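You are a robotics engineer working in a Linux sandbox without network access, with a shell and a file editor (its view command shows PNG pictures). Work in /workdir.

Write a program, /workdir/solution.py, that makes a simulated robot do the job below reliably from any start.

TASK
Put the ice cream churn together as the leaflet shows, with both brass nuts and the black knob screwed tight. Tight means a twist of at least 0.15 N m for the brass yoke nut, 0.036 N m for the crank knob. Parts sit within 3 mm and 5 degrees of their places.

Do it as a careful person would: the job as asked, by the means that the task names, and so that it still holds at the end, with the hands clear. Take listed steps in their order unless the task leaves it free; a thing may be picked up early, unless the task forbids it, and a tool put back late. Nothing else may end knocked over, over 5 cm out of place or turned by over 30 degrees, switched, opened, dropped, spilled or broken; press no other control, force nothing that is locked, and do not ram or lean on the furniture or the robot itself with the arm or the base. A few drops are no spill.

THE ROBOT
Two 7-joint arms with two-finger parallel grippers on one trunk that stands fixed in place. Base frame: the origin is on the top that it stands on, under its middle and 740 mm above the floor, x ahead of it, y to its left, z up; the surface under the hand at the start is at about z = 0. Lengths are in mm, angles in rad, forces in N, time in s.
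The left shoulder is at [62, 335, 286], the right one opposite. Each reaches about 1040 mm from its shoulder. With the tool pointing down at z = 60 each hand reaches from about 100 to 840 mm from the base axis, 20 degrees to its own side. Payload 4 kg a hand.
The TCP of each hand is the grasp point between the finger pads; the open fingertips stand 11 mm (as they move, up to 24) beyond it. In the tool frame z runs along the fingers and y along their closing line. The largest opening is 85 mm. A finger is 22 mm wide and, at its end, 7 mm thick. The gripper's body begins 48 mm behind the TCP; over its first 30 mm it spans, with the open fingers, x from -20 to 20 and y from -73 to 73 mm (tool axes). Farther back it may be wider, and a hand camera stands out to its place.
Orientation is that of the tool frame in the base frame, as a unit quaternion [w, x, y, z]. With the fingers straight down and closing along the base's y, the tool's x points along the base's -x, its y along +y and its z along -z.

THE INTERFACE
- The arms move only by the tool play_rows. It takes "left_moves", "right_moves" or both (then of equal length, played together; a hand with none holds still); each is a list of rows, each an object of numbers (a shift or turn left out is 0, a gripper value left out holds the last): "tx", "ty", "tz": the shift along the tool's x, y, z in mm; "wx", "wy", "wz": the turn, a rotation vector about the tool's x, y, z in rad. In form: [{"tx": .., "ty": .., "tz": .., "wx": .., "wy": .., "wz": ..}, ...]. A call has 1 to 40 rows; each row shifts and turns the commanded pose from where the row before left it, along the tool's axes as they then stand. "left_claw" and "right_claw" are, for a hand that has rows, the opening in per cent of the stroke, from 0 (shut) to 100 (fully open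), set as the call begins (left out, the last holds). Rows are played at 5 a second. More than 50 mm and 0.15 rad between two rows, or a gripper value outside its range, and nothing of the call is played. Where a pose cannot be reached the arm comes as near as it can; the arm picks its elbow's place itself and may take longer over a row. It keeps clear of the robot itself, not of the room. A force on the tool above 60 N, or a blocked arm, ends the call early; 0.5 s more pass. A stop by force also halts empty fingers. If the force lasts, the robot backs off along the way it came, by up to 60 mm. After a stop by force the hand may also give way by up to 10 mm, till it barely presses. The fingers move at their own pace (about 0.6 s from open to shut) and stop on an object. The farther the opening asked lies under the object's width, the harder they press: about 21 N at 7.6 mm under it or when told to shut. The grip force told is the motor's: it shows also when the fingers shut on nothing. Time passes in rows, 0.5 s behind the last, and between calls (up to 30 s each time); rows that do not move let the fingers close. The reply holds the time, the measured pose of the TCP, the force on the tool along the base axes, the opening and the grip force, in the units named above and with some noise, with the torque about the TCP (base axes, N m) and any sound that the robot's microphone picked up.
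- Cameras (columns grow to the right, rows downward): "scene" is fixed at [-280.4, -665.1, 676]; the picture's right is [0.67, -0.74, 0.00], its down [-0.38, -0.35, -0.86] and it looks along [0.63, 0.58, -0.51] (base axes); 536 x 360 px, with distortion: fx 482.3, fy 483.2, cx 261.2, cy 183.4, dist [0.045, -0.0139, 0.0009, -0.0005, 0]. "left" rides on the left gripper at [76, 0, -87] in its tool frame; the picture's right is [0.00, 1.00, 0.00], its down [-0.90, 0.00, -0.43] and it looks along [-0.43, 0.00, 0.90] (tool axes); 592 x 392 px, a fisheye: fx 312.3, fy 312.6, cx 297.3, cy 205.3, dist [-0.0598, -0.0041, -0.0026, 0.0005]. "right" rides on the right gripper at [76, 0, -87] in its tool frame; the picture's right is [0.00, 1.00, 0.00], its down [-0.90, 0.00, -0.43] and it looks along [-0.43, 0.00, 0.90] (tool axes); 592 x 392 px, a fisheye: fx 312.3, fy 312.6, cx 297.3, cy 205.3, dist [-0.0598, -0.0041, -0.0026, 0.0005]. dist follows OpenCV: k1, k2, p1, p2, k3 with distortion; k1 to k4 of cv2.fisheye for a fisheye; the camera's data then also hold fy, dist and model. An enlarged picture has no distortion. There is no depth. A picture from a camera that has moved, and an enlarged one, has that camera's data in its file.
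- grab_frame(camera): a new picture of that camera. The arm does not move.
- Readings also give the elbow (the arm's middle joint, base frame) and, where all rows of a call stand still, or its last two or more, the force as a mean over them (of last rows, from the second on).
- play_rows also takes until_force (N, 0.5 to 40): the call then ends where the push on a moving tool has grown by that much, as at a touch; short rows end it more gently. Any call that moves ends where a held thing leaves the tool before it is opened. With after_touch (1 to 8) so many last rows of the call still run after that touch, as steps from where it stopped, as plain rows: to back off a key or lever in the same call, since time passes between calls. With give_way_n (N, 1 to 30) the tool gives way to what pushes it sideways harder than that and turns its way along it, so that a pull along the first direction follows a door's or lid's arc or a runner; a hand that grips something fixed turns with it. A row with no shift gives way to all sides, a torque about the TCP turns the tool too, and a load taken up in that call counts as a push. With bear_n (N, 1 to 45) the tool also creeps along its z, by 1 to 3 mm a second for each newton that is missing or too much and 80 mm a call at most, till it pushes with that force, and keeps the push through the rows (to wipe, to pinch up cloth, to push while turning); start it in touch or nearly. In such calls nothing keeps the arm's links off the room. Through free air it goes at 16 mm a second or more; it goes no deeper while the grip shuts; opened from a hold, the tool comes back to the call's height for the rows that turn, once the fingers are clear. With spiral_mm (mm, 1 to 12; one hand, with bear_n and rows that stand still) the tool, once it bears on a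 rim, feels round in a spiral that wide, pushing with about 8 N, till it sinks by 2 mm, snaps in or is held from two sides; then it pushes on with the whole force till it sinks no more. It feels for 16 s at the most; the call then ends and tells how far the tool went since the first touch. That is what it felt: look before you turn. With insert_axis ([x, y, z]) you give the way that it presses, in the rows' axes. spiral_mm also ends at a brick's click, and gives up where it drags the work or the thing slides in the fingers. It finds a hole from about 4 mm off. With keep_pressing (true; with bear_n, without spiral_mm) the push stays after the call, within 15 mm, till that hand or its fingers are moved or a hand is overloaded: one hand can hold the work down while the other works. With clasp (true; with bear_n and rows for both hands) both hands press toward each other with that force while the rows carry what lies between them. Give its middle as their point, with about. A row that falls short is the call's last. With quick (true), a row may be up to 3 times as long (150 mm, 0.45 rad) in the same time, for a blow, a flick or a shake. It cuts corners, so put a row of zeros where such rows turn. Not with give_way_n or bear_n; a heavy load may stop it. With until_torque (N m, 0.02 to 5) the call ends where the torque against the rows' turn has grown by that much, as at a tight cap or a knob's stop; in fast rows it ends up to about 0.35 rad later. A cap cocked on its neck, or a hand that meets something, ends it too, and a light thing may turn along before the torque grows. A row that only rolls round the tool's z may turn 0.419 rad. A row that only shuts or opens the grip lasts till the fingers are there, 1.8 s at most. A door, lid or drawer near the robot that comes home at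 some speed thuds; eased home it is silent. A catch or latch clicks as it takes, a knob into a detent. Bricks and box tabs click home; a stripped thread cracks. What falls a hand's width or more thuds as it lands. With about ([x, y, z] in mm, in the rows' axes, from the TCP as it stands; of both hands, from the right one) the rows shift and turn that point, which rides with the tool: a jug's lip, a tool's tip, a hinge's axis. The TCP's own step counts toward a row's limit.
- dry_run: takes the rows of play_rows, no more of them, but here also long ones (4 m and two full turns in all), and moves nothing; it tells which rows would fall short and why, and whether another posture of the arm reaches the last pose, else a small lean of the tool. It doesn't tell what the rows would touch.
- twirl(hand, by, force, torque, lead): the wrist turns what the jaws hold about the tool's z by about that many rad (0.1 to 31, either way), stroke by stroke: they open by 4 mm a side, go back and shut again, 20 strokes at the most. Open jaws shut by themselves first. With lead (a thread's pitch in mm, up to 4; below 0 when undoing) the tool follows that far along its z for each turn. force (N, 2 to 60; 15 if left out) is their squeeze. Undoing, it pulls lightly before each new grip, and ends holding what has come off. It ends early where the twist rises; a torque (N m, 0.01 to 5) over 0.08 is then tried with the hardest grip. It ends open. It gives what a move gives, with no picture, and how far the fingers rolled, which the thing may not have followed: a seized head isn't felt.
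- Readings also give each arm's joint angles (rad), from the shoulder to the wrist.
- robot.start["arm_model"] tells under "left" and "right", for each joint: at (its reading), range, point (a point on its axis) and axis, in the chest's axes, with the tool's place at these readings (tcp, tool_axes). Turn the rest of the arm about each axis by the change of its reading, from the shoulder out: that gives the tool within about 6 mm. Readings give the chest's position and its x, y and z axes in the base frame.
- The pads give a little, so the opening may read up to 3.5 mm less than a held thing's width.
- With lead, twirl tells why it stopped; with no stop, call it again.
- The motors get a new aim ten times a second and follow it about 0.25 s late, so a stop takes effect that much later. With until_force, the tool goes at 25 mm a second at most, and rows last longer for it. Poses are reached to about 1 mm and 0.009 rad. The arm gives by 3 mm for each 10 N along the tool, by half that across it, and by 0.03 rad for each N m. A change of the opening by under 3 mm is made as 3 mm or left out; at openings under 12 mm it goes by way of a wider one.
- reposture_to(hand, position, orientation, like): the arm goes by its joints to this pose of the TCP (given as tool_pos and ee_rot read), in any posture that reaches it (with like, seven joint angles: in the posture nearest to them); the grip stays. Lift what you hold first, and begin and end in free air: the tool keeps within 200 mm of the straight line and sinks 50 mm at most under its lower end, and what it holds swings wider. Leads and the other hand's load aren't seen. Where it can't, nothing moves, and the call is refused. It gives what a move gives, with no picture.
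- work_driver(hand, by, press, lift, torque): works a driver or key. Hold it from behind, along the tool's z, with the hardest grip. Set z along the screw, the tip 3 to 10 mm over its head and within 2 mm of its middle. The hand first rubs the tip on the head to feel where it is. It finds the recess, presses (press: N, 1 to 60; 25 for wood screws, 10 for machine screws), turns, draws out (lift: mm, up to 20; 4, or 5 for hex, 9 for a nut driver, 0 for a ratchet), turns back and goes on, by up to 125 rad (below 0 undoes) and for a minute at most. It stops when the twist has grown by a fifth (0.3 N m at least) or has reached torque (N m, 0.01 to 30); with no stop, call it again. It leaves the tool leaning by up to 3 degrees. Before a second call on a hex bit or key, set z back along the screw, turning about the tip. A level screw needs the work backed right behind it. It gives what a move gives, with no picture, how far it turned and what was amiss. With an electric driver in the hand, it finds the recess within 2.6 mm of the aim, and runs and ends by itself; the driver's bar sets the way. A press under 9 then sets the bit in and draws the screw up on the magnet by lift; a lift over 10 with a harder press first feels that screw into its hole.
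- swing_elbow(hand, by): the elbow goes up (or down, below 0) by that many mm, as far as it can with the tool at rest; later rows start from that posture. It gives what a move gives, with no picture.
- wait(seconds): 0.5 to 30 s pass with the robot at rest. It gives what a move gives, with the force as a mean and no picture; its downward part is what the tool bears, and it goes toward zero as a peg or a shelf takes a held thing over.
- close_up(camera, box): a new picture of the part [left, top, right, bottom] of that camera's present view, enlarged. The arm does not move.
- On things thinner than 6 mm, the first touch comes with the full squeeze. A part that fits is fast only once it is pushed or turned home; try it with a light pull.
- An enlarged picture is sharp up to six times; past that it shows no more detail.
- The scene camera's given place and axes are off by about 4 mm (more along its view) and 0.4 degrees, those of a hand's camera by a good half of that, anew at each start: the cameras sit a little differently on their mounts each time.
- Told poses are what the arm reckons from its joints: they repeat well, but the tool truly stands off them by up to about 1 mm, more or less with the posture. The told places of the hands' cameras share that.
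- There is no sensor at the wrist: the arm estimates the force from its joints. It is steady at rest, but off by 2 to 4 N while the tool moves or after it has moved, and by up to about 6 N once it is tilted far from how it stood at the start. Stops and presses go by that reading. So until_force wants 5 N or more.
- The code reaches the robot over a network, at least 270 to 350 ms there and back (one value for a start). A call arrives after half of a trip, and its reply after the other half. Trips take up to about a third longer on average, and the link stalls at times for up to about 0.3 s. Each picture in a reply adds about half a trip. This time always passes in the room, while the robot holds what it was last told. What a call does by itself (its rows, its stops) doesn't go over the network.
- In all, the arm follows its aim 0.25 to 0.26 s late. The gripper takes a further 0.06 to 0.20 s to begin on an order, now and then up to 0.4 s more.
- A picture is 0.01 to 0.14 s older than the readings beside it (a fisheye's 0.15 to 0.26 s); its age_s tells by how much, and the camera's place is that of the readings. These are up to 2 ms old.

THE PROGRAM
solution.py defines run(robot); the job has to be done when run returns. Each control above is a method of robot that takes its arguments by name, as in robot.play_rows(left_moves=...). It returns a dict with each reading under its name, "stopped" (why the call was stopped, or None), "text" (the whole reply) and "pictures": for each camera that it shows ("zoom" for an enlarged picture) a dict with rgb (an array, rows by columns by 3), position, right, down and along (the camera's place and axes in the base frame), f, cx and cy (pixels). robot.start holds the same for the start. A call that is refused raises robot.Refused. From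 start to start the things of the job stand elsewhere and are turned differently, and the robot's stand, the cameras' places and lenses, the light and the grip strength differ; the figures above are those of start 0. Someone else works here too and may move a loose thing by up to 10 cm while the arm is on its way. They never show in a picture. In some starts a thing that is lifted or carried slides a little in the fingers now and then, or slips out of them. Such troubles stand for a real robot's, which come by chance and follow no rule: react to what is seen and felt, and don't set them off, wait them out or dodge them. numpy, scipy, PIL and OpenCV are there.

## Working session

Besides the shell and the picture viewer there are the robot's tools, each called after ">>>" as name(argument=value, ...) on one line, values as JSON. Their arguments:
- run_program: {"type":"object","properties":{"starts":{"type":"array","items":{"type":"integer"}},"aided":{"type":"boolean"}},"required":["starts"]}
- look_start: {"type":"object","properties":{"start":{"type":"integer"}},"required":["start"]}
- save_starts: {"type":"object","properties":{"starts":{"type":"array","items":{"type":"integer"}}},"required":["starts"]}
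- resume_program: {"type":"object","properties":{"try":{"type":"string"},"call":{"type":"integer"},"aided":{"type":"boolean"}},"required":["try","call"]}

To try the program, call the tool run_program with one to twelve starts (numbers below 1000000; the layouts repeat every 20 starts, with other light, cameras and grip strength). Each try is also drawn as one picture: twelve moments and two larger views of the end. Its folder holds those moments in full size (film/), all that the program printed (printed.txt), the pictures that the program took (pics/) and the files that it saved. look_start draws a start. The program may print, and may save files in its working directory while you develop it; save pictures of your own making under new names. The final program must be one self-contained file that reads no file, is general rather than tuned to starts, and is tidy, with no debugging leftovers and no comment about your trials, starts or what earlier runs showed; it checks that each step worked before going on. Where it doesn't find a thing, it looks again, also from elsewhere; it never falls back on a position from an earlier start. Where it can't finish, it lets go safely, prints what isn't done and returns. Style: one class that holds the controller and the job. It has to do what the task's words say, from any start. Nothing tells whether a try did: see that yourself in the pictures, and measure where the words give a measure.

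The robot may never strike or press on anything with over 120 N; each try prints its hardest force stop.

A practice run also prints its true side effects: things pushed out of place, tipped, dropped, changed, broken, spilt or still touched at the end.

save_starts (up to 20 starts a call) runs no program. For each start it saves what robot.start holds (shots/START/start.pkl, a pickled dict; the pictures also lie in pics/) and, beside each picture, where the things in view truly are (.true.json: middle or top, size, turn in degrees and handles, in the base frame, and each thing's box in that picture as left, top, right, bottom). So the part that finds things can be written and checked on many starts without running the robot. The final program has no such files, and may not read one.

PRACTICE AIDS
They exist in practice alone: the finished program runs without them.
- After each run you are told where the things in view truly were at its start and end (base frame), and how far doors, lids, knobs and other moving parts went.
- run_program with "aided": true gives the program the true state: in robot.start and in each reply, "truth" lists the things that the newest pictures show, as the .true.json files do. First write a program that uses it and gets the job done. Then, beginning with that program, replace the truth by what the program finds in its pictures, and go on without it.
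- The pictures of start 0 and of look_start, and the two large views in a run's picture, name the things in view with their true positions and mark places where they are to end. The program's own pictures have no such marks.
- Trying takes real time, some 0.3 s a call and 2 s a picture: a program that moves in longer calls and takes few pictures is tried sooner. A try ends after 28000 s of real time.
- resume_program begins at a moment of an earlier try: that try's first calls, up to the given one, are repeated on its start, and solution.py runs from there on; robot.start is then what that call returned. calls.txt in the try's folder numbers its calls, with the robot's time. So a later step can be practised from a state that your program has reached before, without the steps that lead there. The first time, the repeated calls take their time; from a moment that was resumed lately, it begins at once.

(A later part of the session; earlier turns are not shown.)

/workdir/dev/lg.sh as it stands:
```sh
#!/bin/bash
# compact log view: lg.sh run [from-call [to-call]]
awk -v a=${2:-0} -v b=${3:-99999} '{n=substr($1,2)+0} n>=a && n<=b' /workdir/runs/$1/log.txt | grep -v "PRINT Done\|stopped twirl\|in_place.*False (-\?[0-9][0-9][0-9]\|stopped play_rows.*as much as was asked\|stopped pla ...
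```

```bash
cd /workdir; grep -n "limit at" runs/0*/log.txt | cut -c1-170; W=200 dev/lg.sh 030_start17 625 760 | grep -v "reposture\|wound\|dry"; for r in runs/02[5-8]_* runs/030_*; do grep -A3 "spin_down .* nut" $r/log.txt | grep " reach " | sed "s/.*reach/$(basename $r)/" ; done
```

```text
runs/030_start17/log.txt:180:[627 1127s r758]   stopped play_rows stopped in row 11 (left hand): the force on the tool passed its limit at 60 N (the readings are from aft
runs/030_start17/log.txt:185:[643 1187s r797]   stopped play_rows stopped in row 12 (left hand): the force on the tool passed its limit at 60 N (the readings are from aft
runs/030_start17/log.txt:187:[647 1202s r806]   stopped play_rows stopped in row 12 (left hand): the force on the tool passed its limit at 60 N (the readings are from aft
runs/030_start17/log.txt:189:[651 1216s r816]   stopped play_rows stopped in row 12 (left hand): the force on the tool passed its limit at 60 N (the readings are from aft
runs/030_start9/log.txt:194:[719 1307s r822]   stopped play_rows stopped in row 12 (left hand): the force on the tool passed its limit at 60 N (the readings are from afte
runs/030_start9/log.txt:206:[743 1398s r885]   stopped play_rows stopped in row 12 (left hand): the force on the tool passed its limit at 60 N (the readings are from afte
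[625 1118s]   reach left (217.5,145.9,182.9 l180.0 h-0) [ 1.2  0.   0.3  2.3 -0.   0.8 -0.8]
[627 1127s]   stopped play_rows stopped in row 11 (left hand): the force on the tool passed its limit at 60 N (the readings are from after the stop); 
[643 1187s]   stopped play_rows stopped in row 12 (left hand): the force on the tool passed its limit at 60 N (the readings are from after the stop); 
[647 1202s]   stopped play_rows stopped in row 12 (left hand): the force on the tool passed its limit at 60 N (the readings are from after the stop); 
[651 1216s]   stopped play_rows stopped in row 12 (left hand): the force on the tool passed its limit at 60 N (the readings are from after the stop); 
[663 1262s]   TRUTH moved ice cream pail [305.0, 138.0, 72.0] -> [309.0, 142.0, 72.0] tilt 0
[663 1262s]   TRUTH moved cream can [305.0, 138.0, 68.0] -> [308.0, 142.0, 68.0] tilt 0
[663 1262s]   TRUTH moved ice cream dasher [305.0, 138.0, 101.0] -> [308.0, 143.0, 101.0] tilt 0
[663 1262s]   TRUTH moved can cover [305.0, 138.0, 128.0] -> [308.0, 142.0, 128.0] tilt 0
[663 1262s]   TRUTH moved churn yoke [306.0, 139.0, 142.0] -> [309.0, 143.0, 142.0] tilt 0
[679 1306s]  !! tighten_nut the right hand met something on its way
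[679 1306s] PRINT Setback: the right hand met something on its way.
[679 1306s] clear_hands
[683 1315s] locate second nut
[701 1339s]  still_there pail False 0.23 2579mm
[701 1339s]  survey
025_start4 right (344.0,74.3,182.4 l180.0 h-120)
025_start5 left (304.9,149.7,177.5 l180.0 h-120)
026_start7 right (453.7,55.1,181.5 l180.0 h-150)
027_start0 left (375.5,-10.9,182.8 l180.0 h-120)
027_start0 left (375.5,-10.9,177.1 l180.0 h-150)
027_start1 NO PLAN
027_start1 NO PLAN
027_start1 NO PLAN
027_start1 NO PLAN
027_start1 NO PLAN
027_start13 right (185.9,35.6,183.2 l180.0 h-90)
028_start11 right (242.9,45.7,184.1 l180.0 h-120) [ 0.3  0.9 -1.5  1.8  0.9  1.4  2.2]
028_start17 left (217.9,146.2,183.4 l180.0 h-120) [-0.3  0.2 -1.3  2.3 -2.9 -0.8 -2.2]
028_start3 left (406.9,152.1,181.8 l180.0 h-90) [-0.2  0.5 -1.   1.9 -2.6 -1.  -2.6]
028_start6 right (441.5,69.4,183.3 l180.0 h-150) [ 0.3  1.1 -1.4  1.3  1.   1.5  2.2]
028_start8 right (149.8,-32.4,183.0 l180.0 h-90) [ 0.3  0.5 -1.3  2.1  0.6  1.   2.8]
030_start1 left (128.6,-21.8,183.4 l180.0 h-0) [ 1.   0.3 -0.5  2.   0.2  0.9 -1.6]
030_start1 right (295.6,32.0,182.7 l180.0 h-120) [ 0.2  1.1 -1.7  1.7  1.1  1.6  2.2]
030_start10 right (225.7,13.7,183.1 l180.0 h-120) [ 0.3  0.8 -1.5  1.9  0.9  1.3  2.2]
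030_start10 right (243.0,187.9,182.5 l180.0 h-120) [ 0.8  0.9 -1.   1.3  0.8  1.4  2.4]
030_start11 left (242.8,44.8,183.0 l180.0 h30) [ 0.4  0.3 -0.8  2.   0.3  0.9 -1.8]
030_start11 left (422.7,51.3,183.2 l180.0 h60) [ 1.4  0.8  1.3  1.7 -0.8  1.3 -1. ]
030_start12 left (281.1,72.5,182.6 l180.0 h30) [ 0.1  0.4 -0.9  2.   0.4  0.9 -1.8]
030_start17 left (392.0,124.0,183.1 l180.0 h60) [ 0.   0.4 -0.7  1.9  0.3  1.  -1.9]
030_start17 left (217.7,145.7,182.7 l180.0 h-0) [ 2.1  0.7  2.   2.3 -0.7  1.2  0.2]
030_start17 left (217.5,145.9,182.9 l180.0 h-0) [ 1.2  0.   0.3  2.3 -0.   0.8 -0.8]
030_start9 right (359.1,26.2,183.3 l180.0 h-120) [ 0.2  1.1 -1.7  1.6  1.1  1.6  2.4]
030_start9 left (199.2,98.7,183.3 l180.0 h-0) [ 0.5  0.1 -0.6  2.2  0.1  0.8 -1.1]
```

```bash
cd /workdir; cat src/c_fit.py src/cs_search.py
```

```text
# ---------------------------------------------------------------- fitting a shape to pictures

def visible_edges(body, pose, view, blockers=()):
    """Indices of the edge samples of a shape at this pose that the view should show."""
    eye = apply(inverse(pose), view.pose[:3, 3])
    front = np.einsum("nkj,nj->nk", body.normals, eye - body.points) > 0
    index = np.flatnonzero((front[:, 0] != front[:, 1]) | (body.sharp & front[:, 0]))
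    index = index[in_picture(view, project(view, apply(pose, body.points[index])))]
    index = index[~hidden(body.solids, body.points[index], eye, -0.15)]
    for other, where, margin in (*blockers, *view.blockers):
        back = inverse(where)
        points = apply(back @ pose, body.points[index])
        index = index[~hidden(other.solids, points, apply(back, view.pose[:3, 3]), margin)]
    return index


def match_edges(body, pose, view, index, reach):
    """For each edge sample, the picture's best edge within about reach mm across it.

    Gives the sample, the direction in which it should move, by how much, how clear the edge is
    (0 to 1), and the size of a pixel there.
    """
    points = apply(pose, body.points[index])
    pixels = project(view, points)
    slopes = np.stack([project(view, points + 0.1 * axis) - pixels for axis in (X, Y, Z)], -1) / 0.1
    along = np.einsum("nij,nj->ni", slopes, body.tangents[index] @ pose[:3, :3].T)
    across = unit(along)[:, ::-1] * (1, -1)
    ways = np.einsum("ni,nij->nj", across, slopes)
    pixel = 1 / norm(ways)
    spread = np.maximum(reach / pixel, 1.2)
    steps = np.arange(-(half := int(min(2.5 * spread.max(), 60)) + 2), half + 1)
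    grid = pixels[:, None] + steps[:, None] * across[:, None]
    aside = 1.5 * unit(along)[:, None]
    before, middle, after = (sample(view.image, grid + k * aside) for k in (-1, 0, 1))
    rise = norm(np.gradient(before + middle + after, axis=1)) / 3
    sideways = norm(after - before) / 3
    clear = rise ** 2 / (rise ** 2 + 4 * sideways ** 2 + view.noise ** 2)
    peak = (rise >= np.roll(rise, 1, 1)) & (rise > np.roll(rise, -1, 1))
    peak[:, [0, -1]] = False
    merit = peak * clear * rise ** 0.3 * np.exp(-0.5 * (steps / spread[:, None]) ** 2)
    best = np.clip(merit.argmax(1), 1, len(steps) - 2)
    row = np.arange(len(index))
    a, b, c = (rise[row, best + k] for k in (-1, 0, 1))
    offset = steps[best] + np.clip((a - c) / (2 * (a - 2 * b + c) - 1e-6), -0.5, 0.5)
    return Record(points=points, ways=unit(ways), gap=offset * pixel, pixel=pixel,
                  clear=clear[row, best] * peak[row, best],
                  length=body.lengths[index] * norm(along) * pixel)


def edge_terms(found, centre, reach):
    """Least-squares rows of matched edges for a turn about centre and a shift, with weights."""
    rows = np.c_[np.cross(found.points - centre, found.ways), found.ways]
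    slack = np.maximum(reach, 1.2 * found.pixel)
    weights = found.clear * found.length / (1 + (found.gap / slack) ** 2) ** 2
    return rows, weights * 12 / (found.length.sum() + 20) / (0.4 * slack) ** 2


def agreement(body, pose, views, blockers=(), slack=0.3):
    """The share of the shape's visible edges that the views show, and their length in mm."""
    shown = total = 0.0
    for view in views:
        index = visible_edges(body, pose, view, blockers)
        if len(index):
            found = match_edges(body, pose, view, index, slack)
            close = np.exp(-0.5 * (found.gap / np.maximum(slack, found.pixel)) ** 2)
            shown += found.length @ (found.clear * close)
            total += found.length.sum()
    return shown / (total + 20), total


def fit(body, start, views, doubt, blockers=(), reaches=(3, 2, 1.2, 0.7, 0.4, 0.25), prior=None):
    """Refines a pose. doubt: how far it may be from the prior, as turns and shifts (6) or as the
    inverse of their covariance (6 x 6), in the base frame about the shape's middle."""
    pose, prior = start, start if prior is None else prior
    stiffness = np.diag(np.asarray(doubt, float) ** -2) if np.ndim(doubt) == 1 else doubt
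    for k, reach in enumerate(reaches):
        if k % 2 == 0:
            seen = [(view, visible_edges(body, pose, view, blockers)) for view in views]
        for _ in range(2):
            centre = apply(pose, body.centre)
            away = np.r_[rotvec(pose @ inverse(prior)), centre - apply(prior, body.centre)]
            matrix, vector = stiffness.copy(), -stiffness @ away
            for view, index in seen:
                if len(index):
                    found = match_edges(body, pose, view, index, reach)
                    rows, weights = edge_terms(found, centre, reach)
                    matrix += rows.T * weights @ rows
                    vector += rows.T * weights @ found.gap
            step = np.linalg.solve(matrix, vector)
            pose = shift(step[3:]) @ turn(step[:3], centre) @ pose
    return pose


def doubt_about(axes, doubts, centre):
    """For fit: doubts given as turns about and shifts along the axes of a pose."""
    back = axes[:3, :3].T
    lever = np.cross(axes[:3, 3] - centre, np.eye(3))
    change = np.block([[back, np.zeros((3, 3))], [back @ lever, back]])
    return change.T / np.square(doubts) @ change


def contrast(view, points, blockers):
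    """How uneven the picture is at the points; 0 if most of them are hidden."""
    count = len(points)
    for body, pose, margin in (*blockers, *view.blockers):
        back = inverse(pose)
        points = points[~hidden(body.solids, apply(back, points), apply(back, view.pose[:3, 3]), margin + 4)]
    if len(points) < count / 2:
        return 0.0
    shades = sample(view.image, project(view, points)[None]).mean(-1)
    return shades.std() / shades.mean()


def make_view(picture, pose, blockers=()):
    """A picture prepared for matching, taken from the camera pose given."""
    raw = picture["rgb"].astype(np.float32)
    image = cv2.GaussianBlur(raw, (0, 0), 0.9)
    grain = np.median(norm(np.gradient(image[::3], axis=1)[:, ::3]))
    fisheye = picture["dist"] if picture.get("model") == "fisheye" else None
    return Record(image=image, pose=pose, fisheye=fisheye, noise=float(np.clip(2.0 * grain, 1.5, 4)),
                  focal=np.array([picture["f"], picture.get("fy", picture["f"])]),
                  middle=np.array([picture["cx"], picture["cy"]]), blockers=list(blockers))


def told_pose(picture):
    axes = np.c_[picture["right"], picture["down"], picture["along"]]
    return frame(*Rotation.from_matrix(axes).as_matrix().T, picture["position"])


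def calibrate(body, start, views):
    """Finds how a camera truly sits on its mount, and the pose of a thing that stands on the table,
    from views of that thing from all round."""
    pose, offset = start, np.eye(4)
    stiffness = np.diag(np.array([1e-3, 1e-3, 0.1, 10, 10, 0.1, 0.004, 0.004, 0.004, 2, 2, 3]) ** -2)
    for reach in (4, 4, 3, 3, 2, 2, 1.2, 1.2, 0.7, 0.7, 0.5, 0.4, 0.4):
        away = np.r_[rotvec(pose @ inverse(start)), pose[:3, 3] - start[:3, 3], rotvec(offset), offset[:3, 3]]
        matrix, vector = stiffness.copy(), -stiffness @ away
        for view in views:
            view.pose = view.told @ offset
            found = match_edges(body, pose, view, visible_edges(body, pose, view), reach)
            rows, weights = edge_terms(found, pose[:3, 3], reach)
            axes, eye = view.pose[:3, :3], view.pose[:3, 3]
            rows = np.c_[rows, -np.cross(found.points - eye, found.ways) @ axes, -found.ways @ axes]
            matrix += 4 * rows.T * weights @ rows
            vector += 4 * rows.T * weights @ found.gap
        step = np.linalg.solve(matrix, vector)
        pose = shift(step[3:6]) @ turn(step[:3], pose[:3, 3]) @ pose
        offset = offset @ shift(step[9:]) @ turn(step[6:9])
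    for view in views:
        view.pose = view.told @ offset
    return pose, offset


# ---------------------------------------------------------------- searching the table

CELL, LEVEL, WAYS = 2.0, 4.0, 8


def table_edges(view, half=320):
    """The view's edges laid on the table's plane round the camera, one map for each direction,
    and a last map that tells how much each cell counts."""
    eye = view.pose[:3, 3]
    steps = np.arange(-half, half + 1.0)
    x, y = np.meshgrid(steps, steps, indexing="ij")
    points = np.stack([eye[0] + x, eye[1] + y, 0 * x], -1)
    pixels = project(view, points.reshape(-1, 3)).reshape(*x.shape, 2)
    flat = sample(view.image, pixels)
    dx, dy = np.gradient(flat, axis=(0, 1))
    double = ((dx + 1j * dy) ** 2).sum(-1)
    rise, angle = np.sqrt(np.abs(double)), np.angle(double) / 2
    here, across = np.stack([y, x], -1) + half, np.stack([np.sin(angle), np.cos(angle)], -1)
    ridge = (rise >= sample(rise, here + across)) & (rise >= sample(rise, here - across))
    clear = ridge * rise ** 2 / (rise ** 2 + view.noise ** 2)
    weight = np.exp(-(x ** 2 + y ** 2) / (0.45 * eye[2]) ** 2) * in_picture(view, pixels)
    for body, pose, _ in view.blockers:
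        back = inverse(pose)
        free = ~hidden(body.solids, apply(back, points[::8, ::8].reshape(-1, 3)), apply(back, eye), 2)
        weight *= cv2.resize(free.reshape(x[::8, ::8].shape).astype(float), x.shape)
    maps = []
    for way in range(WAYS):
        fits = clear * np.maximum(np.cos(2 * (angle - way * np.pi / WAYS)), 0) ** 3
        fits = cv2.GaussianBlur(cv2.dilate(fits.astype(np.float32), np.ones((3, 3))), (0, 0), 1.0)
        maps.append((fits - 0.8 * cv2.GaussianBlur(fits, (0, 0), 6)) * weight)
    return np.array([*maps, weight], np.float32)[:, ::2, ::2].copy()


def edge_volume(views, top=170):
    """Edge strength by height, direction and place: where the views agree there is a real edge."""
    eyes = np.array([view.pose[:3, 3] for view in views])
    low = eyes[:, :2].min(0) - 260
    rows, columns = np.ceil((eyes[:, :2].max(0) + 280 - low) / CELL).astype(int)
    maps = [table_edges(view) for view in views]
    levels = []
    for z in np.arange(0, top, LEVEL):
        total = np.zeros((WAYS + 1, rows, columns), np.float32)
        for eye, layers in zip(eyes, maps):
            scale = 1 - z / eye[2]
            row, column = (eye[:2] - low) / CELL - scale * (len(layers[0]) // 2)
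            warp = np.array([[scale, 0, column], [0, scale, row]])
            total += [cv2.warpAffine(layer, warp, (columns, rows)) for layer in layers]
        levels.append((100 * total[:-1] / (total[-1] + 0.25)).astype(np.int8))
    return Record(levels=levels, low=low)


def template(body, pose, count=80):
    """Evenly spread samples of the level edges that a shape shows from above, and their normals' angles."""
    eye = apply(inverse(pose), (0, 0, 700))
    front = np.einsum("nkj,nj->nk", body.normals, eye - body.points) > 0
    points, tangents = apply(pose, body.points), body.tangents @ pose[:3, :3].T
    shown = (front[:, 0] != front[:, 1]) | (body.sharp & front[:, 0])
    shown &= ~hidden(body.solids, body.points, eye, -0.15) & (points[:, 2] < 165)
    lengths = np.cumsum(shown * body.lengths * norm(tangents[:, :2]) ** 3)
    index = np.searchsorted(lengths, (np.arange(count) + 0.5) / count * lengths[-1])
    return points[index], np.arctan2(-tangents[index, 0], tangents[index, 1])


def proposals(volume, item, count):
    """The likeliest (strength, pose) of a thing on the table: its rests, turned and shifted all over."""
    rows, columns = volume.levels[0].shape[1:]
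    found = []
    for rest in item.rests:
        points, angles = template(item.body, rest)
        levels = np.clip(np.round(points[:, 2] / LEVEL).astype(int), 0, len(volume.levels) - 1)
        sweep = item.period if abs(rest[2, 2]) > 0.999 else 2 * np.pi
        turns = max(1, int(sweep * min(norm(points[:, :2]).max(), 200) / 4))
        best, best_yaw = np.zeros((rows, columns), np.int16), np.zeros((rows, columns), np.float32)
        for yaw in np.linspace(0, sweep, turns, endpoint=False):
            cells = np.round(apply(turn(Z * yaw), points)[:, :2] / CELL).astype(int)
            ways = np.round((angles + yaw) / np.pi * WAYS).astype(int) % WAYS
            score = np.zeros_like(best)
            for level, way, (i, j) in zip(levels, ways, cells):
                layer = volume.levels[level][way, max(i, 0):rows + min(i, 0), max(j, 0):columns + min(j, 0)]
                score[max(-i, 0):rows - max(i, 0), max(-j, 0):columns - max(j, 0)] += layer
            best_yaw[score > best] = yaw
            np.maximum(best, score, out=best)
        for i, j in zip(*np.nonzero((best == maximum_filter(best, 9)) & (best > best.max() * 0.4))):
            place = volume.low + np.array([i, j]) * CELL
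            found.append((best[i, j] / 100 / len(points), upright((*place, 0), best_yaw[i, j]) @ rest))
    return sorted(found, key=lambda entry: -entry[0])[:count]


def overlap(body, pose, others):
    """The share of a shape's surface that lies in or on other shapes."""
    points = apply(pose, body.cloud[::len(body.cloud) // 150 + 1])
    inside = np.zeros(len(points), bool)
    for other, where, _ in others:
        if norm(apply(where, other.centre) - apply(pose, body.centre)) < other.radius + body.radius:
            local = apply(inverse(where), points)
            for piece in other.solids:
                inside |= (local @ piece.planes[:, :3].T + piece.planes[:, 3]).max(1) < 1.5
    return inside.mean()


def alike(body, pose, other):
    """Whether a shape lies in about the same place and the same way up at both poses."""
    return norm(apply(pose, body.centre) - apply(other, body.centre)) < 8 and pose[:3, 2] @ other[:3, 2] > 0.9


def colour_of(body, pose, views):
    """Tells "black" if the middle of a thing is far darker than the rest, "brass" if it lacks blue."""
    points = apply(pose, 0.3 * body.centre + 0.7 * body.cloud[::len(body.cloud) // 60 + 1])
    shades = [np.median(sample(view.image, project(view, points)[None])[0], axis=0)
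              / np.median(view.image[::9, ::9].max(-1)) for view in views]
    red, _, blue = np.transpose(shades)
    return "black" if np.median(red) < 0.45 else "brass" if (blue / red).min() < 0.42 else None


def with_lugs(pose, views):
    """A pose of the pail, turned if the views show its red lugs elsewhere."""
    lugs = [(x, y, LUG_TOP) for x in (-97, -79, 79, 97) for y in range(-12, 13, 3)]
    poses = [pose @ turn(Z * spin * DEG) for spin in range(180)]
    points = np.array([apply(turned, lugs) for turned in poses])
    redness = np.zeros(len(poses))
    for view in views:
        pixels = project(view, points.reshape(-1, 3)).reshape(len(poses), -1, 2)
        red, green, _ = np.moveaxis(sample(view.image, pixels), -1, 0)
        redness += (in_picture(view, pixels) & (red > 1.6 * green + 10)).mean(1)
    return poses[redness.argmax()] if redness.max() > 1.3 * redness[0] + 0.3 else pose


def search(volume, views, item, others, boards, tries=14):
    """The pose of a thing that the views bear out best, clear of the others, and how well they do."""
    body = item.body
    doubt = (0.15, 0.15, 0.15, 4, 4, 5) if item.grips else (0.002, 0.002, 0.1, 3, 3, 0.5)
    best, best_score = None, 0.0
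    for strength, pose in proposals(volume, item, 300):
        if tries == 0 or overlap(body, pose, others) > 0.3 or any(alike(body, pose, p) for p in item.ruled_out):
            continue
        tries -= 1
        middle = apply(pose, body.centre)
        near = sorted(views, key=lambda view: norm(view.pose[:2, 3] - middle[:2]))
        near = [view for view in near if len(visible_edges(body, pose, view, others)) > 12]
        near = near[:4 if item.grips else 6]
        if len(near) < 2:
            continue
        pose = fit(body, pose, near, doubt, others)
        corners = apply(pose, body.corners)
        foot = (corners[:, 2] - ground(boards, corners, -4)).min()
        score = (strength + agreement(body, pose, near, others)[0]) * (overlap(body, pose, others) < 0.3)
        score *= 1 if -5 < foot < 14 else 0.5
        if item.colour and colour_of(body, pose, near) != item.colour:
            score *= 0.7
        if score > best_score:
            best, best_score = pose, score
    return best, best_score
```

```bash
cd /workdir; cat src/a_geom.py src/b_parts.py
```

```text
"""Puts the ice cream churn together: can, dasher, cover, yoke, nuts, crank, knob.

Every part is known by its shape. The hand cameras find it by matching that shape's edges, on the
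table, in the fingers and on the churn. Poses are 4 x 4 matrices, in mm and rad.
"""
import heapq
from functools import cache
from itertools import product
from types import SimpleNamespace as Record

import cv2
import numpy as np
from scipy.ndimage import maximum_filter
from scipy.spatial import ConvexHull, cKDTree
from scipy.spatial.transform import Rotation

HANDS = ("left", "right")
X, Y, Z = np.eye(3)
DEG = np.pi / 180


# ---------------------------------------------------------------- poses

def shift(x, y=None, z=None):
    pose = np.eye(4)
    pose[:3, 3] = x if y is None else (x, y, z)
    return pose


def turn(vector, about=(0, 0, 0)):
    pose = np.eye(4)
    pose[:3, :3] = Rotation.from_rotvec(vector).as_matrix()
    pose[:3, 3] = about - pose[:3, :3] @ about
    return pose


def frame(x, y, z, origin):
    pose = np.eye(4)
    pose[:3] = np.c_[x, y, z, origin]
    return pose


def inverse(pose):
    back = np.eye(4)
    back[:3, :3] = pose[:3, :3].T
    back[:3, 3] = -pose[:3, :3].T @ pose[:3, 3]
    return back


def apply(pose, points):
    return np.asarray(points, float) @ pose[:3, :3].T + pose[:3, 3]


def rotvec(pose):
    return Rotation.from_matrix(pose[:3, :3]).as_rotvec()


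def norm(vectors):
    return np.linalg.norm(vectors, axis=-1)


def unit(vectors):
    return vectors / (norm(vectors)[..., None] + 1e-12)


def wrap(angle, period=2 * np.pi):
    return (angle + period / 2) % period - period / 2


def heading(pose):
    return np.arctan2(pose[1, 0], pose[0, 0])


def lean(pose):
    return np.arccos(np.clip(pose[2, 2], -1, 1))


def angle_between(a, b):
    return np.arccos(np.clip((np.sum(a[:3, :3] * b[:3, :3]) - 1) / 2, -1, 1))


def swing_between(a, b):
    """The least turn that takes one direction into another, as a rotation vector."""
    return unit(np.cross(a, b)) * np.arctan2(norm(np.cross(a, b)), a @ b)


def compass(angle):
    return np.array([np.cos(angle), np.sin(angle), 0.0])


def upright(origin, yaw=0.0):
    return shift(origin) @ turn(Z * yaw)


def pointing_down(origin, yaw=0.0, pitch=0.0):
    """A tool pose: at yaw 0 the camera is on the robot's side; pitch raises the camera."""
    return upright(origin, yaw) @ turn(Y * (np.pi + pitch))


# ---------------------------------------------------------------- shapes

def solid(corners, creases=True, seen=True):
    """The convex hull of corners, with its edges as rows: two ends, two face normals, sharpness."""
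    corners = np.asarray(corners, float)
    hull = ConvexHull(corners)
    faces = hull.equations
    edges = []
    for face, others in enumerate(hull.neighbors if seen else ()):
        for k, other in enumerate(others):
            flat = faces[face, :3] @ faces[other, :3]
            if other > face and flat < 0.99999:
                ends = corners[np.delete(hull.simplices[face], k)].ravel()
                edges.append([*ends, *faces[face, :3], *faces[other, :3], creases and flat < 0.85])
    return Record(edges=edges, planes=np.unique(faces.round(4), axis=0),
                  triangles=corners[hull.simplices])


def block(xs, ys, zs, **options):
    return solid(list(product(xs, ys, zs)), **options)


def circle(radius, z, x=0.0, sides=40):
    angles = np.arange(sides) * 2 * np.pi / sides
    radius = radius / np.cos(np.pi / sides)
    return np.c_[x + radius * np.cos(angles), radius * np.sin(angles), np.full(sides, float(z))]


def lathe(profile, x=0.0, sides=40, **options):
    return solid(np.vstack([circle(r, z, x, sides) for r, z in profile]), **options)


def mark(corners, normal=Z):
    """A closed line on a face, such as the mouth of a hole."""
    corners = np.asarray(corners, float)
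    edges = [[*a, *b, *normal, *normal, True] for a, b in zip(corners, np.roll(corners, -1, 0))]
    return Record(edges=edges, planes=None, triangles=np.zeros((0, 3, 3)))


def square(half, z):
    return [(half, half, z), (-half, half, z), (-half, -half, z), (half, -half, z)]


def shape(pieces, spacing=2.0, grain=5.0):
    """Joins solids and marks: samples along their edges, and a cloud of points on their faces."""
    edges = np.array([edge for piece in pieces for edge in piece.edges], float).reshape(-1, 13)
    spans = edges[:, 3:6] - edges[:, :3]
    counts = np.ceil(norm(spans) / spacing).astype(int)
    row = np.repeat(np.arange(len(edges)), counts)
    along = (np.arange(len(row)) - np.repeat(np.cumsum(counts) - counts, counts) + 0.5) / counts[row]
    solids = [piece for piece in pieces if piece.planes is not None]
    triangles = np.vstack([piece.triangles for piece in solids])
    cloud = []
    for triangle in triangles:
        n = int(np.ceil(norm(triangle - np.roll(triangle, 1, 0)).max() / grain))
        i, j = np.triu_indices(n + 1)
        cloud.append(np.c_[i, j - i, n - j] @ triangle / n)
    cloud = np.vstack(cloud)
    cloud = cloud[np.unique(np.floor(cloud / grain), axis=0, return_index=True)[1]]
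    corners = np.unique(triangles.reshape(-1, 3), axis=0)
    centre = (corners.min(0) + corners.max(0)) / 2
    return Record(points=edges[row, :3] + along[:, None] * spans[row], tangents=unit(spans)[row],
                  normals=edges[row, 6:12].reshape(-1, 2, 3), sharp=edges[row, 12] > 0,
                  lengths=(norm(spans) / counts)[row], solids=[bounded(piece) for piece in solids],
                  cloud=cloud, corners=corners, centre=centre, radius=norm(corners - centre).max())


def bounded(piece):
    corners = piece.triangles.reshape(-1, 3)
    centre = (corners.min(0) + corners.max(0)) / 2
    return Record(planes=piece.planes, corners=np.unique(corners, axis=0), centre=centre,
                  radius=norm(corners - centre).max())


def hidden(solids, points, eye, margin):
    """Which points are hidden from the eye by the solids, each grown by margin."""
    rays = eye - points
    ways = unit(rays)
    result = np.zeros(len(points), bool)
    for body in solids:
        near = norm(np.cross(body.centre - points, ways)) < body.radius + abs(margin)
        near = np.flatnonzero(near & ~result)
        if len(near):
            outside = points[near] @ body.planes[:, :3].T + body.planes[:, 3] - margin
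            rate = rays[near] @ body.planes[:, :3].T + 1e-9
            reach = -outside / rate
            enter = np.where(rate < 0, reach, 0).max(1)
            leave = np.where(rate > 0, reach, 1).min(1)
            result[near] = np.maximum(enter, 0) < np.minimum(leave, 1)
    return result


def fingertip(opening):
    """How far the fingertips stand beyond the TCP."""
    return 23.6 - 57.2 + np.sqrt(57.2 ** 2 - (opening / 2 - 5.3) ** 2)


def hand_boxes(opening):
    """The hand as boxes (low corner, high corner) in the tool frame; y is mirrored. Pads first."""
    half, tip = opening / 2, fingertip(opening)
    return np.array([
        [(-11, half, tip - 38), (11, half + 7.5, tip)],
        [(-8, half + 7, tip - 40), (8, half + 14.5, tip - 6.5)],
        [(-18, half + 1, tip - 60), (18, half + 17, tip - 36.5)],
        [(-15, half + 10, tip - 70), (15, half + 35, tip - 43)],
        [(-20, 0, -96), (20, 62 + 0.16 * opening, -48)],
        [(-40, 0, -300), (40, 42, -92)],
        [(40, 0, -126), (100, 16, -84)],
        [(-54, 0, -122), (-40, 16, -84)],
        [(40, 0, -170), (74, 49, -142)],
        [(-60, 0, -370), (60, 65, -260)]], float)


# ---------------------------------------------------------------- pictures

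def project(view, points):
    """Pixels of points given in the base frame."""
    x, y, z = ((points - view.pose[:3, 3]) @ view.pose[:3, :3]).T
    if view.fisheye is None:
        scale = 1 / np.maximum(z, 1.0)
    else:
        radius = np.hypot(x, y) + 1e-9
        angle = np.arctan2(radius, z)
        bent = np.minimum(angle, 1.2) ** 2
        scale = angle * np.polyval([*view.fisheye[::-1], 1], bent) / radius
    return np.stack([x * scale, y * scale], -1) * view.focal + view.middle


def sample(image, pixels):
    pixels = pixels.astype(np.float32)
    return cv2.remap(image, pixels[..., 0], pixels[..., 1], cv2.INTER_LINEAR,
                     borderMode=cv2.BORDER_REPLICATE)


def in_picture(view, pixels, border=6):
    rows, columns = view.image.shape[:2]
    inside = (pixels > border).all(-1) & (pixels < (columns - border, rows - border)).all(-1)
    if view.fisheye is not None:
        inside &= norm(pixels - view.middle) < 0.92 * view.focal[0]
    return inside


# ---------------------------------------------------------------- the things

STUD_X, STUD_TOP, LUG_TOP = 88.1, 144.0, 124.0
FOOT, BAR_TOP, YOKE_TOP = 5.5, 26.6, 35.0
DASHER_TOP, CRANK_REACH, BOARD_TOP = 165.0, 56.1, 9.0
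BOARDS, NUTS = ("first board", "second board"), ("first nut", "second nut")


def pail_shape():
    pieces = [mark(circle(radius, z, sides=60))
              for radius, z in ((74.1, 122), (65, 122), (40.1, 33.6), (36.9, 33.6), (63.7, 0))]
    for k in range(20):
        pieces.append(solid([(radius * np.cos(angle), radius * np.sin(angle), z)
                             for angle in np.array([k - 0.02, k + 1.02]) * np.pi / 10
                             for radius, z in ((73.6, 122), (66.5, 122), (63.7, 0), (54, 0))], seen=False))
    pieces.append(lathe([(55, 0), (55, 13.5)], sides=16, seen=False))
    for side in (-1, 1):
        pieces += [block((side * 70.3, side * 100.9), (-12.8, 12.8), (109, LUG_TOP), creases=False),
                   lathe([(3, LUG_TOP), (3, 143), (2, STUD_TOP)], side * STUD_X, 24, creases=False)]
    return shape(pieces, 3.0)


def stud_shape():
    return shape([lathe([(3, LUG_TOP + FOOT), (3, 143), (2, STUD_TOP)], sides=24, creases=False)], 0.7)


def robot_shape(shoulders):
    """The robot's trunk and the arms' pillars, which hand and load have to keep clear of."""
    pieces = [lathe([(50, 0), (50, 70)], sides=12), block((-118, 86), (-34, 34), (70, 104)),
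              solid(np.vstack([circle(20, 100, sides=12), circle(28, 600, -135, 12)]))]
    pieces += [solid(np.vstack([circle(58, z, sides=12) for z in (0, height + 60)]) + (x, y, 0))
               for x, y, height in shoulders]
    return shape(pieces, 500, 15)


def can_shape():
    return shape([lathe([(27.5, 0), (29, 1.5), (29, 108)]), mark(circle(27, 108))], 2.5)


def shaft_pieces(start):
    return [lathe([(4.45, start), (4.45, 140.6), (3.5, 141.6)], sides=24, creases=False),
            block((-2.9, 2.9), (-2.9, 2.9), (141.6, 153.2)),
            lathe([(2.5, 153.2), (2.5, 164), (1.6, DASHER_TOP)], sides=24, creases=False)]


def dasher_shape():
    pieces = shaft_pieces(0)
    for side in (-1, 1):
        bars = [((side * 18.1, side * 24.65), (-1.8, 1.8), (2.3, 84.9))]
        bars += [((side * 4, side * 18.1), (-1.4, 1.4), z) for z in ((0, 6.6), (38.5, 45.8), (77.7, 84.5))]
        for out, across, z in bars:
            pieces += [block(out, across, z, creases=False), block(across, out, z, creases=False)]
    return shape(pieces, 1.2, 4.0)


def cover_shape():
    return shape([lathe([(23.5, 0), (25.7, 3), (25.7, 5.9)], creases=False),
                  lathe([(29.6, 5.9), (29.6, 8.9), (12, 12.9)]), lathe([(12, 12.9), (12, 24)]),
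                  mark(circle(5.25, 24, sides=24)), mark(circle(5.25, 0, sides=24), -Z)], 2.0, 3.0)


def yoke_shape():
    pieces = [lathe([(25.85, 20.9), (25.85, 31.8), (10, YOKE_TOP)], creases=False),
              mark(circle(5.05, YOKE_TOP, sides=24))]
    for side in (-1, 1):
        pieces += [block((side * 69.9, side * 101), (-14, 14), (0, FOOT)),
                   block((side * 63.3, side * 69.9), (-14, 14), (0, 24.6), creases=False),
                   block((side * 15, side * 69.6), (-14, 14), (19, BAR_TOP)),
                   mark(circle(3.95, FOOT, side * STUD_X, 24))]
    return shape(pieces, 2.5, 4.0)


def nut_shape():
    return shape([lathe([(12, 4.4), (13.7, 6.3), (13.7, 14.2), (12, 17)], creases=False),
                  lathe([(7.4, 0), (7.4, 4.4)], sides=24), mark(circle(12, 17)),
                  mark(circle(3.35, 17, sides=24)), mark(circle(3.35, 0, sides=24), -Z)], 1.5, 3.0)


def crank_shape():
    handle = [(5.5, 6.9), (8.9, 14.4), (10.3, 32.3), (7.45, 40.8), (6.2, 42)]
    return shape([lathe([(11.7, 0), (11.7, 12.2)]), block((10, 66), (-5.4, 5.4), (0, 6.9)),
                  lathe(handle, CRANK_REACH, 24, creases=False),
                  mark(square(3.17, 12.2)), mark(square(3.17, 0), -Z)], 1.5, 3.0)


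def knob_shape():
    head = [(11.6, 15), (12.8, 16.6), (12.8, 24.5), (11.7, 26.4), (6, 29)]
    return shape([lathe([(8.8, 0), (8.8, 15)], sides=32), lathe(head, sides=32, creases=False),
                  mark(circle(2.8, 0, sides=24), -Z)], 1.5, 3.0)


def board_shape():
    return shape([block((-110, 110), (-100, 100), (0, BOARD_TOP))], 6.0, 6.0)


def leaflet_shape():
    slope = np.array([0.5, 0, 0.866])
    face = np.cross(Y, -slope)
    pieces = [solid([s * slope + y * Y + x * X for s in (0, 305) for y in (-210, 210) for x in (0, 4)]),
              block((4, 193), (-210, 210), (0, 4), seen=False),
              solid([(x, y, z) for x, z in ((20, 0), (150, 0), (150, 240)) for y in (-150, 150)], seen=False)]
    for low, high, width in ((4, 93, 203), (93, 182, 101.5), (182, 271, 101.5), (93, 271, 203), (4, 271, 0.1)):
        corners = ((low, -width), (low, width), (high, width), (high, -width))
        pieces.append(mark([s * slope + y * Y + 0.3 * face for s, y in corners], face))
    return shape(pieces, 8.0, 8.0)


def rounded(half_x, half_y, radius, z):
    ring = circle(radius, z, sides=28) @ turn(Z * np.pi / 28)[:3, :3]
    return ring + np.sign(ring) * (half_x - radius, half_y - radius, 0)


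def basket_shape():
    laundry = np.vstack([rounded(90, 75, 40, 45), rounded(50, 45, 40, 110)])
    return shape([solid(np.vstack([rounded(117, 97, 24, 0), rounded(122.5, 102.5, 28, 45)])),
                  mark(rounded(119, 99, 25, 45)), solid(laundry, seen=False)], 6.0, 5.0)


def thing(body, period, rests=((0, 0),), grips=(), colour=None):
    """period: the turn after which it looks the same, 0 if round. rests: its tilts and rolls on
    the table. grips: where the fingers may hold it. Angles in degrees."""
    poses = []
    for (tilt, roll), ground in product(rests, (0, BOARD_TOP) if grips else (0,)):
        poses.append(resting(body, turn(Y * tilt * DEG) @ turn(Z * roll * DEG), ground))
    return Record(body=body, period=period * DEG, rests=poses, grips=grips, colour=colour,
                  pose=None, ruled_out=[])


def grip(width, low, high, x=0.0, ways=None, last=True):
    """A round stretch from low to high along a part's z. ways: the closing directions allowed,
    if not all. last: whether the part can be mounted in this grip."""
    return Record(width=width, low=low, high=high, x=x, ways=ways, last=last)


def resting(body, pose, ground=0.0):
    """The pose shifted so that the shape's middle is over the origin and its foot on the ground."""
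    middle = apply(pose, body.centre)
    return shift(-middle[0], -middle[1], ground - apply(pose, body.corners)[:, 2].min()) @ pose


def catalogue():
    """All things on the table, in the order in which they are looked for."""
    leaning = ((0, 0), (90, 45), (90, 0), (40, 0), (40, 45), (60, 0), (60, 45))
    askew = [(15, roll) for roll in range(0, 360, 60)]
    things = {"pail": thing(pail_shape(), 180), "leaflet": thing(leaflet_shape(), 360),
              "basket": thing(basket_shape(), 180)}
    things.update({name: thing(board_shape(), 180) for name in BOARDS})
    things.update(
        yoke=thing(yoke_shape(), 180, ((0, 0), (180, 0), (65, 90), (14, 90)),
                   [grip(49.5, 20.9, 31.8, ways=(90, 270))]),
        can=thing(can_shape(), 0, ((0, 0), (90, 0)), [grip(58, 76, 108), grip(58, 4, 76, last=False)]),
        dasher=thing(dasher_shape(), 90, leaning, [
            grip(8.9, 120, 141), grip(8.9, 98, 120, last=False),
            grip(49.3, 10, 80, ways=(0, 90, 180, 270), last=False),
            grip(37.4, 10, 80, ways=(45, 135, 225, 315), last=False)]),
        cover=thing(cover_shape(), 0, ((0, 0), (180, 0), (14, 0), (139, 0)), [grip(24, 12.9, 24)]),
        crank=thing(crank_shape(), 360, ((0, 0), (90, 90), (90, -90), *askew),
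                    [grip(23.6, 0, 12.2, ways=(90, 270)), grip(20, 16, 36, CRANK_REACH, last=False)]),
        knob=thing(knob_shape(), 0, ((0, 0), (180, 0), (78, 0), (98, 0)), [grip(25.6, 16.6, 24.5)], "black"))
    for name in NUTS:
        things[name] = thing(nut_shape(), 0, ((0, 0), (180, 0), (40, 0), (90, 0)), [grip(27.2, 6.3, 14.2)], "brass")
    return things
```

```bash
cd /workdir; grep -h "still_there" runs/02[78]_*/log.txt runs/030_*/log.txt | awk '{print $5,$6,$7,$8,$9}' | grep "^pail" | sort | uniq -c | sort -k4 | head -40; W=190 dev/lg.sh 030_start11 200 620 | grep -v "reposture\|wound\|dry\|in_place"; W=220 dev/lg.sh 030_start17 | grep -B8 -A6 "REACH"
```

```text
      1 pail False 0.12 2206mm 
      1 pail False 0.18 2303mm 
      1 pail False 0.21 2582mm 
      1 pail False 0.22 2541mm 
      1 pail False 0.23 2579mm 
      1 pail False 0.23 2590mm 
      1 pail False 0.24 2035mm 
      1 pail False 0.24 2164mm 
      1 pail False 0.24 2250mm 
      1 pail False 0.25 2256mm 
      1 pail True 0.30 1081mm 
[203 358s]  reach left (329.6,48.3,267.3 l180.0 h-92) [ 0.1  0.4 -1.1  1.7  0.4  1.3  0.4]
[210 366s]  sight_seat -> (330.9,48.4,14.0 l0.0 h2) [330.9  48.4  14. ] [('0.81', '(330.9,48.4,0.0 l0.1 h2)')]
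[212 367s]  look_in_hand -> change 2.3 score 0.87 first 0.86 (330.3,47.7,164.3 l0.3 h-26) err[ 1.3 -0.9  0.3] t0 y158.0 w 58.0
[215 378s]  let_go can (331.3,49.2,14.4 l0.1 h-28) F [1.5, -0.8, 1.1]
[217 380s] locate can
[238 404s]  measure -> can (330.7,48.7,14.6 l0.1 h-29) 0.78 err[ 0.8 -1.2  0.6] t0 y157.0
[238 404s] STEP 3 mount ('dasher',)
[238 404s] locate dasher
[258 429s]  measure -> dasher (458.7,229.0,9.0 l0.0 h62) 0.55 err[ 0.7 -0.9 -0.5] t0 y62.0
[258 429s] pick dasher
[262 436s]  reach left (458.8,229.1,188.9 l180.0 h-89) pitch 0 direct True open 25 w 8.9 [-0.3  0.5 -0.8  1.8  0.4  1.   0.9]
[267 442s] pick -> True w 8.8 ag 0.59
[267 442s] insert dasher
[269 445s]  stopped play_rows stopped in row 5 (left hand): the held thing left the tool; 
[270 446s]  !! insert the dasher slipped out of the fingers
[270 446s] PRINT Setback: the dasher slipped out of the fingers.
[270 446s] locate dasher
[270 446s]  survey
[336 528s]   search dasher (459.5,227.4,10.2 l0.4 h62) 0.56 err[ 0.9 -0.8  0.7] t0 y63.0
[336 528s]  take_stock -> gone ['dasher']
[354 570s]  measure -> dasher (458.6,227.6,9.0 l0.0 h63) 0.56 err[ 0.6 -0.4 -0.5] t0 y63.0
[354 570s] pick dasher
[362 593s]  reach left (458.5,227.7,188.8 l180.0 h32) pitch 0 direct True open 25 w 8.9 [-0.   0.4 -0.4  1.8  0.2  1.  -1. ]
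[367 599s] pick -> True w 8.8 ag 0.63
[367 599s] insert dasher
[372 609s]  reach left (330.8,48.8,308.8 l180.0 h31) [ 0.4  0.2 -0.6  1.6  0.1  1.3 -1.5]
[379 617s]  sight_seat -> (330.6,49.0,18.0 l0.0 h-26) [330.6  49.   18. ] [('0.68', '(330.5,48.7,14.5 l0.2 h-26)')]
[381 618s]  look_in_hand -> change 1.1 score 0.61 first 0.61 (331.1,48.5,163.9 l0.7 h62) err[-0.1  0.   0.4] t1 y61.0 w 8.8
[384 630s]  let_go dasher (331.0,48.6,18.7 l0.1 h64) F [0.9, 0.4, 1.9]
[386 632s] locate dasher
[405 658s]  measure -> dasher (331.4,48.8,18.5 l0.0 h69) 0.52 err[ 0.3 -1.1  0. ] t0 y64.0
[405 658s] STEP 4 mount ('cover',)
[405 658s] locate cover
[423 687s]  measure -> cover (265.7,242.3,9.0 l0.0 h-0) 0.78 err[ 0.7 -0.7  0. ] t0 y-171.0
[423 687s] pick cover
[427 701s]  reach left (278.4,236.5,81.7 l165.0 h-24) pitch -15 direct True open 40 w 24 [ 0.2  0.5 -0.3  2.2  0.2  0.7 -0.2]
[432 708s] pick -> True w 23.7 ag 0.84
[432 708s] insert cover
[437 717s]  reach left (335.3,47.3,241.9 l165.0 h-20) [ 0.5  0.5 -0.4  1.5  0.   1.4 -0.5]
[444 724s]  sight_seat -> (330.5,49.0,116.0 l0.0 h-26) [330.8  49.  183.5] [('0.76', '(330.3,48.7,14.0 l0.2 h-26)'), ('0.62', '(330.8,49.1,18.5 l0.0 h63)')]
[446 726s]  look_in_hand -> change 0.3 score 0.85 first 0.85 (331.0,49.1,203.0 l0.5 h5) err[-0.1 -0.9 -0. ] t1 y-167.0 w 23.7
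[449 734s]  let_go cover (330.0,48.8,115.8 l0.2 h4) F [1.1, 0.5, 0.9]
[451 737s] locate cover
[470 764s]  measure -> cover (330.7,48.5,116.6 l0.0 h6) 0.82 err[ 0.7 -0.5  0.6] t0 y-168.0
[470 764s] STEP 5 mount ('yoke',)
[470 764s] locate yoke
[491 797s]  measure -> yoke (424.7,-237.2,5.6 l3.2 h162) 0.71 err[-0.3 -0.5  0.1] t3 y-19.0
[491 797s] pick yoke
[495 810s]  TRUTH moved churn yoke [426.0, -237.0, 23.0] -> [445.0, -332.0, 18.0] tilt 0
[495 810s]  reach right (428.4,-238.5,75.6 l176.8 h-18) pitch 0 direct True open 66 w 49.5 [-0.1  0.6 -0.4  2.   0.3  0.7 -0.9]
[497 811s]  !! pick the yoke is no longer where it was
[497 811s]     best agreement 0.09
[497 811s] PRINT Setback: the yoke is no longer where it was.
[497 811s] locate yoke
[516 839s]  measure -> yoke (426.9,-238.2,9.0 l0.0 h162) 0.11 err[-18.1  93.8   8.5] t0 y-12.0
[516 839s]   search yoke (445.9,-332.8,0.8 l0.3 h169) 1.00 err[ 1.  -0.7  0.3] t0 y-12.0
[516 839s]  take_stock -> gone ['yoke']
[534 871s]  measure -> yoke (445.3,-332.4,0.0 l0.0 h169) 0.71 err[ 0.3 -0.4 -0.5] t0 y-12.0
[534 871s] pick yoke
[538 884s]  reach right (445.3,-332.4,70.1 l180.0 h-11) pitch 0 direct True open 66 w 49.5 [-0.3  0.6 -0.4  2.   0.4  0.6 -0.6]
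[543 891s] pick -> True w 49.1 ag 0.77
[543 891s] insert yoke
[548 902s]  reach right (330.9,48.1,219.1 l180.0 h2) [ 0.5  0.6 -0.7  1.6  0.4  1.2 -1.2]
[555 910s]  sight_seat -> (330.5,49.0,124.0 l0.0 h3) [330.7  50.  184. ] [('0.76', '(330.5,49.0,0.8 l0.1 h3)'), ('0.41', '(330.6,49.9,19.0 l0.1 h66)')]
[557 911s]  look_in_hand -> change 1.5 score 0.72 first 0.67 (332.8,48.5,183.9 l0.2 h-177) err[-0.1  0.4  1.4] t0 y2.0 w 49.1
[560 919s]  let_go yoke (330.1,49.2,124.8 l0.2 h-177) F [0.1, 2.1, -3.1]
[562 921s] locate yoke
[581 943s]  measure -> yoke (330.9,48.4,125.5 l0.0 h-177) 0.62 err[0.8 0.4 1. ] t0 y3.0
[581 943s] STEP 6 tighten ('first nut',)
[581 943s] locate first nut
[599 967s]  measure -> first nut (281.7,-210.3,9.0 l0.0 h-0) 0.43 err[ 0.7 -0.3 -0.5] t0 y-145.0
[599 967s] pick first nut
[607 997s]  reach left (281.7,-210.3,69.3 l180.0 h36) pitch 0 direct True open 43 w 27.2 [ 0.9  1.  -0.5  1.3  0.5  1.1 -2.2]
[612 1003s] pick -> True w 26.8 ag 0.70
[612 1003s] insert first nut
[617 1014s]  reach left (242.9,44.9,189.3 l180.0 h-6) [ 0.3  0.4 -0.9  2.   0.4  0.9 -1.3]
[581 1041s]  wound left [ 2.5  0.4  2.1  2.1 -0.4  1.3 -1.8]
[587 1052s]  wound left [ 2.8  0.2  2.2  2.1 -0.2  1.2  2.7]
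[593 1059s]  wound left [ 2.3  0.6  2.1  2.1 -0.5  1.4  1.6]
[596 1060s]  measure -> second nut (217.7,145.7,136.3 l0.0 h-7) 0.63 err[-0.3 -0.3 -0.2] t0 y77.0
[596 1060s] in_place -> second nut True (88.3,-0.1,136.3 l0.0 h-179)
[596 1060s] tighten_nut second nut
[596 1060s]  spin_down second nut 52
[600 1070s]   reach left (217.7,145.7,182.7 l180.0 h-0) [ 2.1  0.7  2.   2.3 -0.7  1.2  0.2]
[602 1078s]   REACH ['left hand out of reach, approached as far as the arm can: row 10 (row 10: joint 7 at its end; short by 0.0 mm and 0.052 rad)']
[602 1078s]   !! spin_down the left arm stopped short: out of reach
[602 1078s] PRINT Setback: the left arm stopped short: out of reach.
[602 1078s] locate second nut
[621 1109s]  measure -> second nut (217.5,145.9,136.5 l0.0 h-7) 0.66 err[-0.5 -0.1  1. ] t0 y-124.0
[621 1109s] in_place -> second nut True (88.2,-0.1,136.5 l0.0 h-180)
[621 1109s] tighten_nut second nut
```

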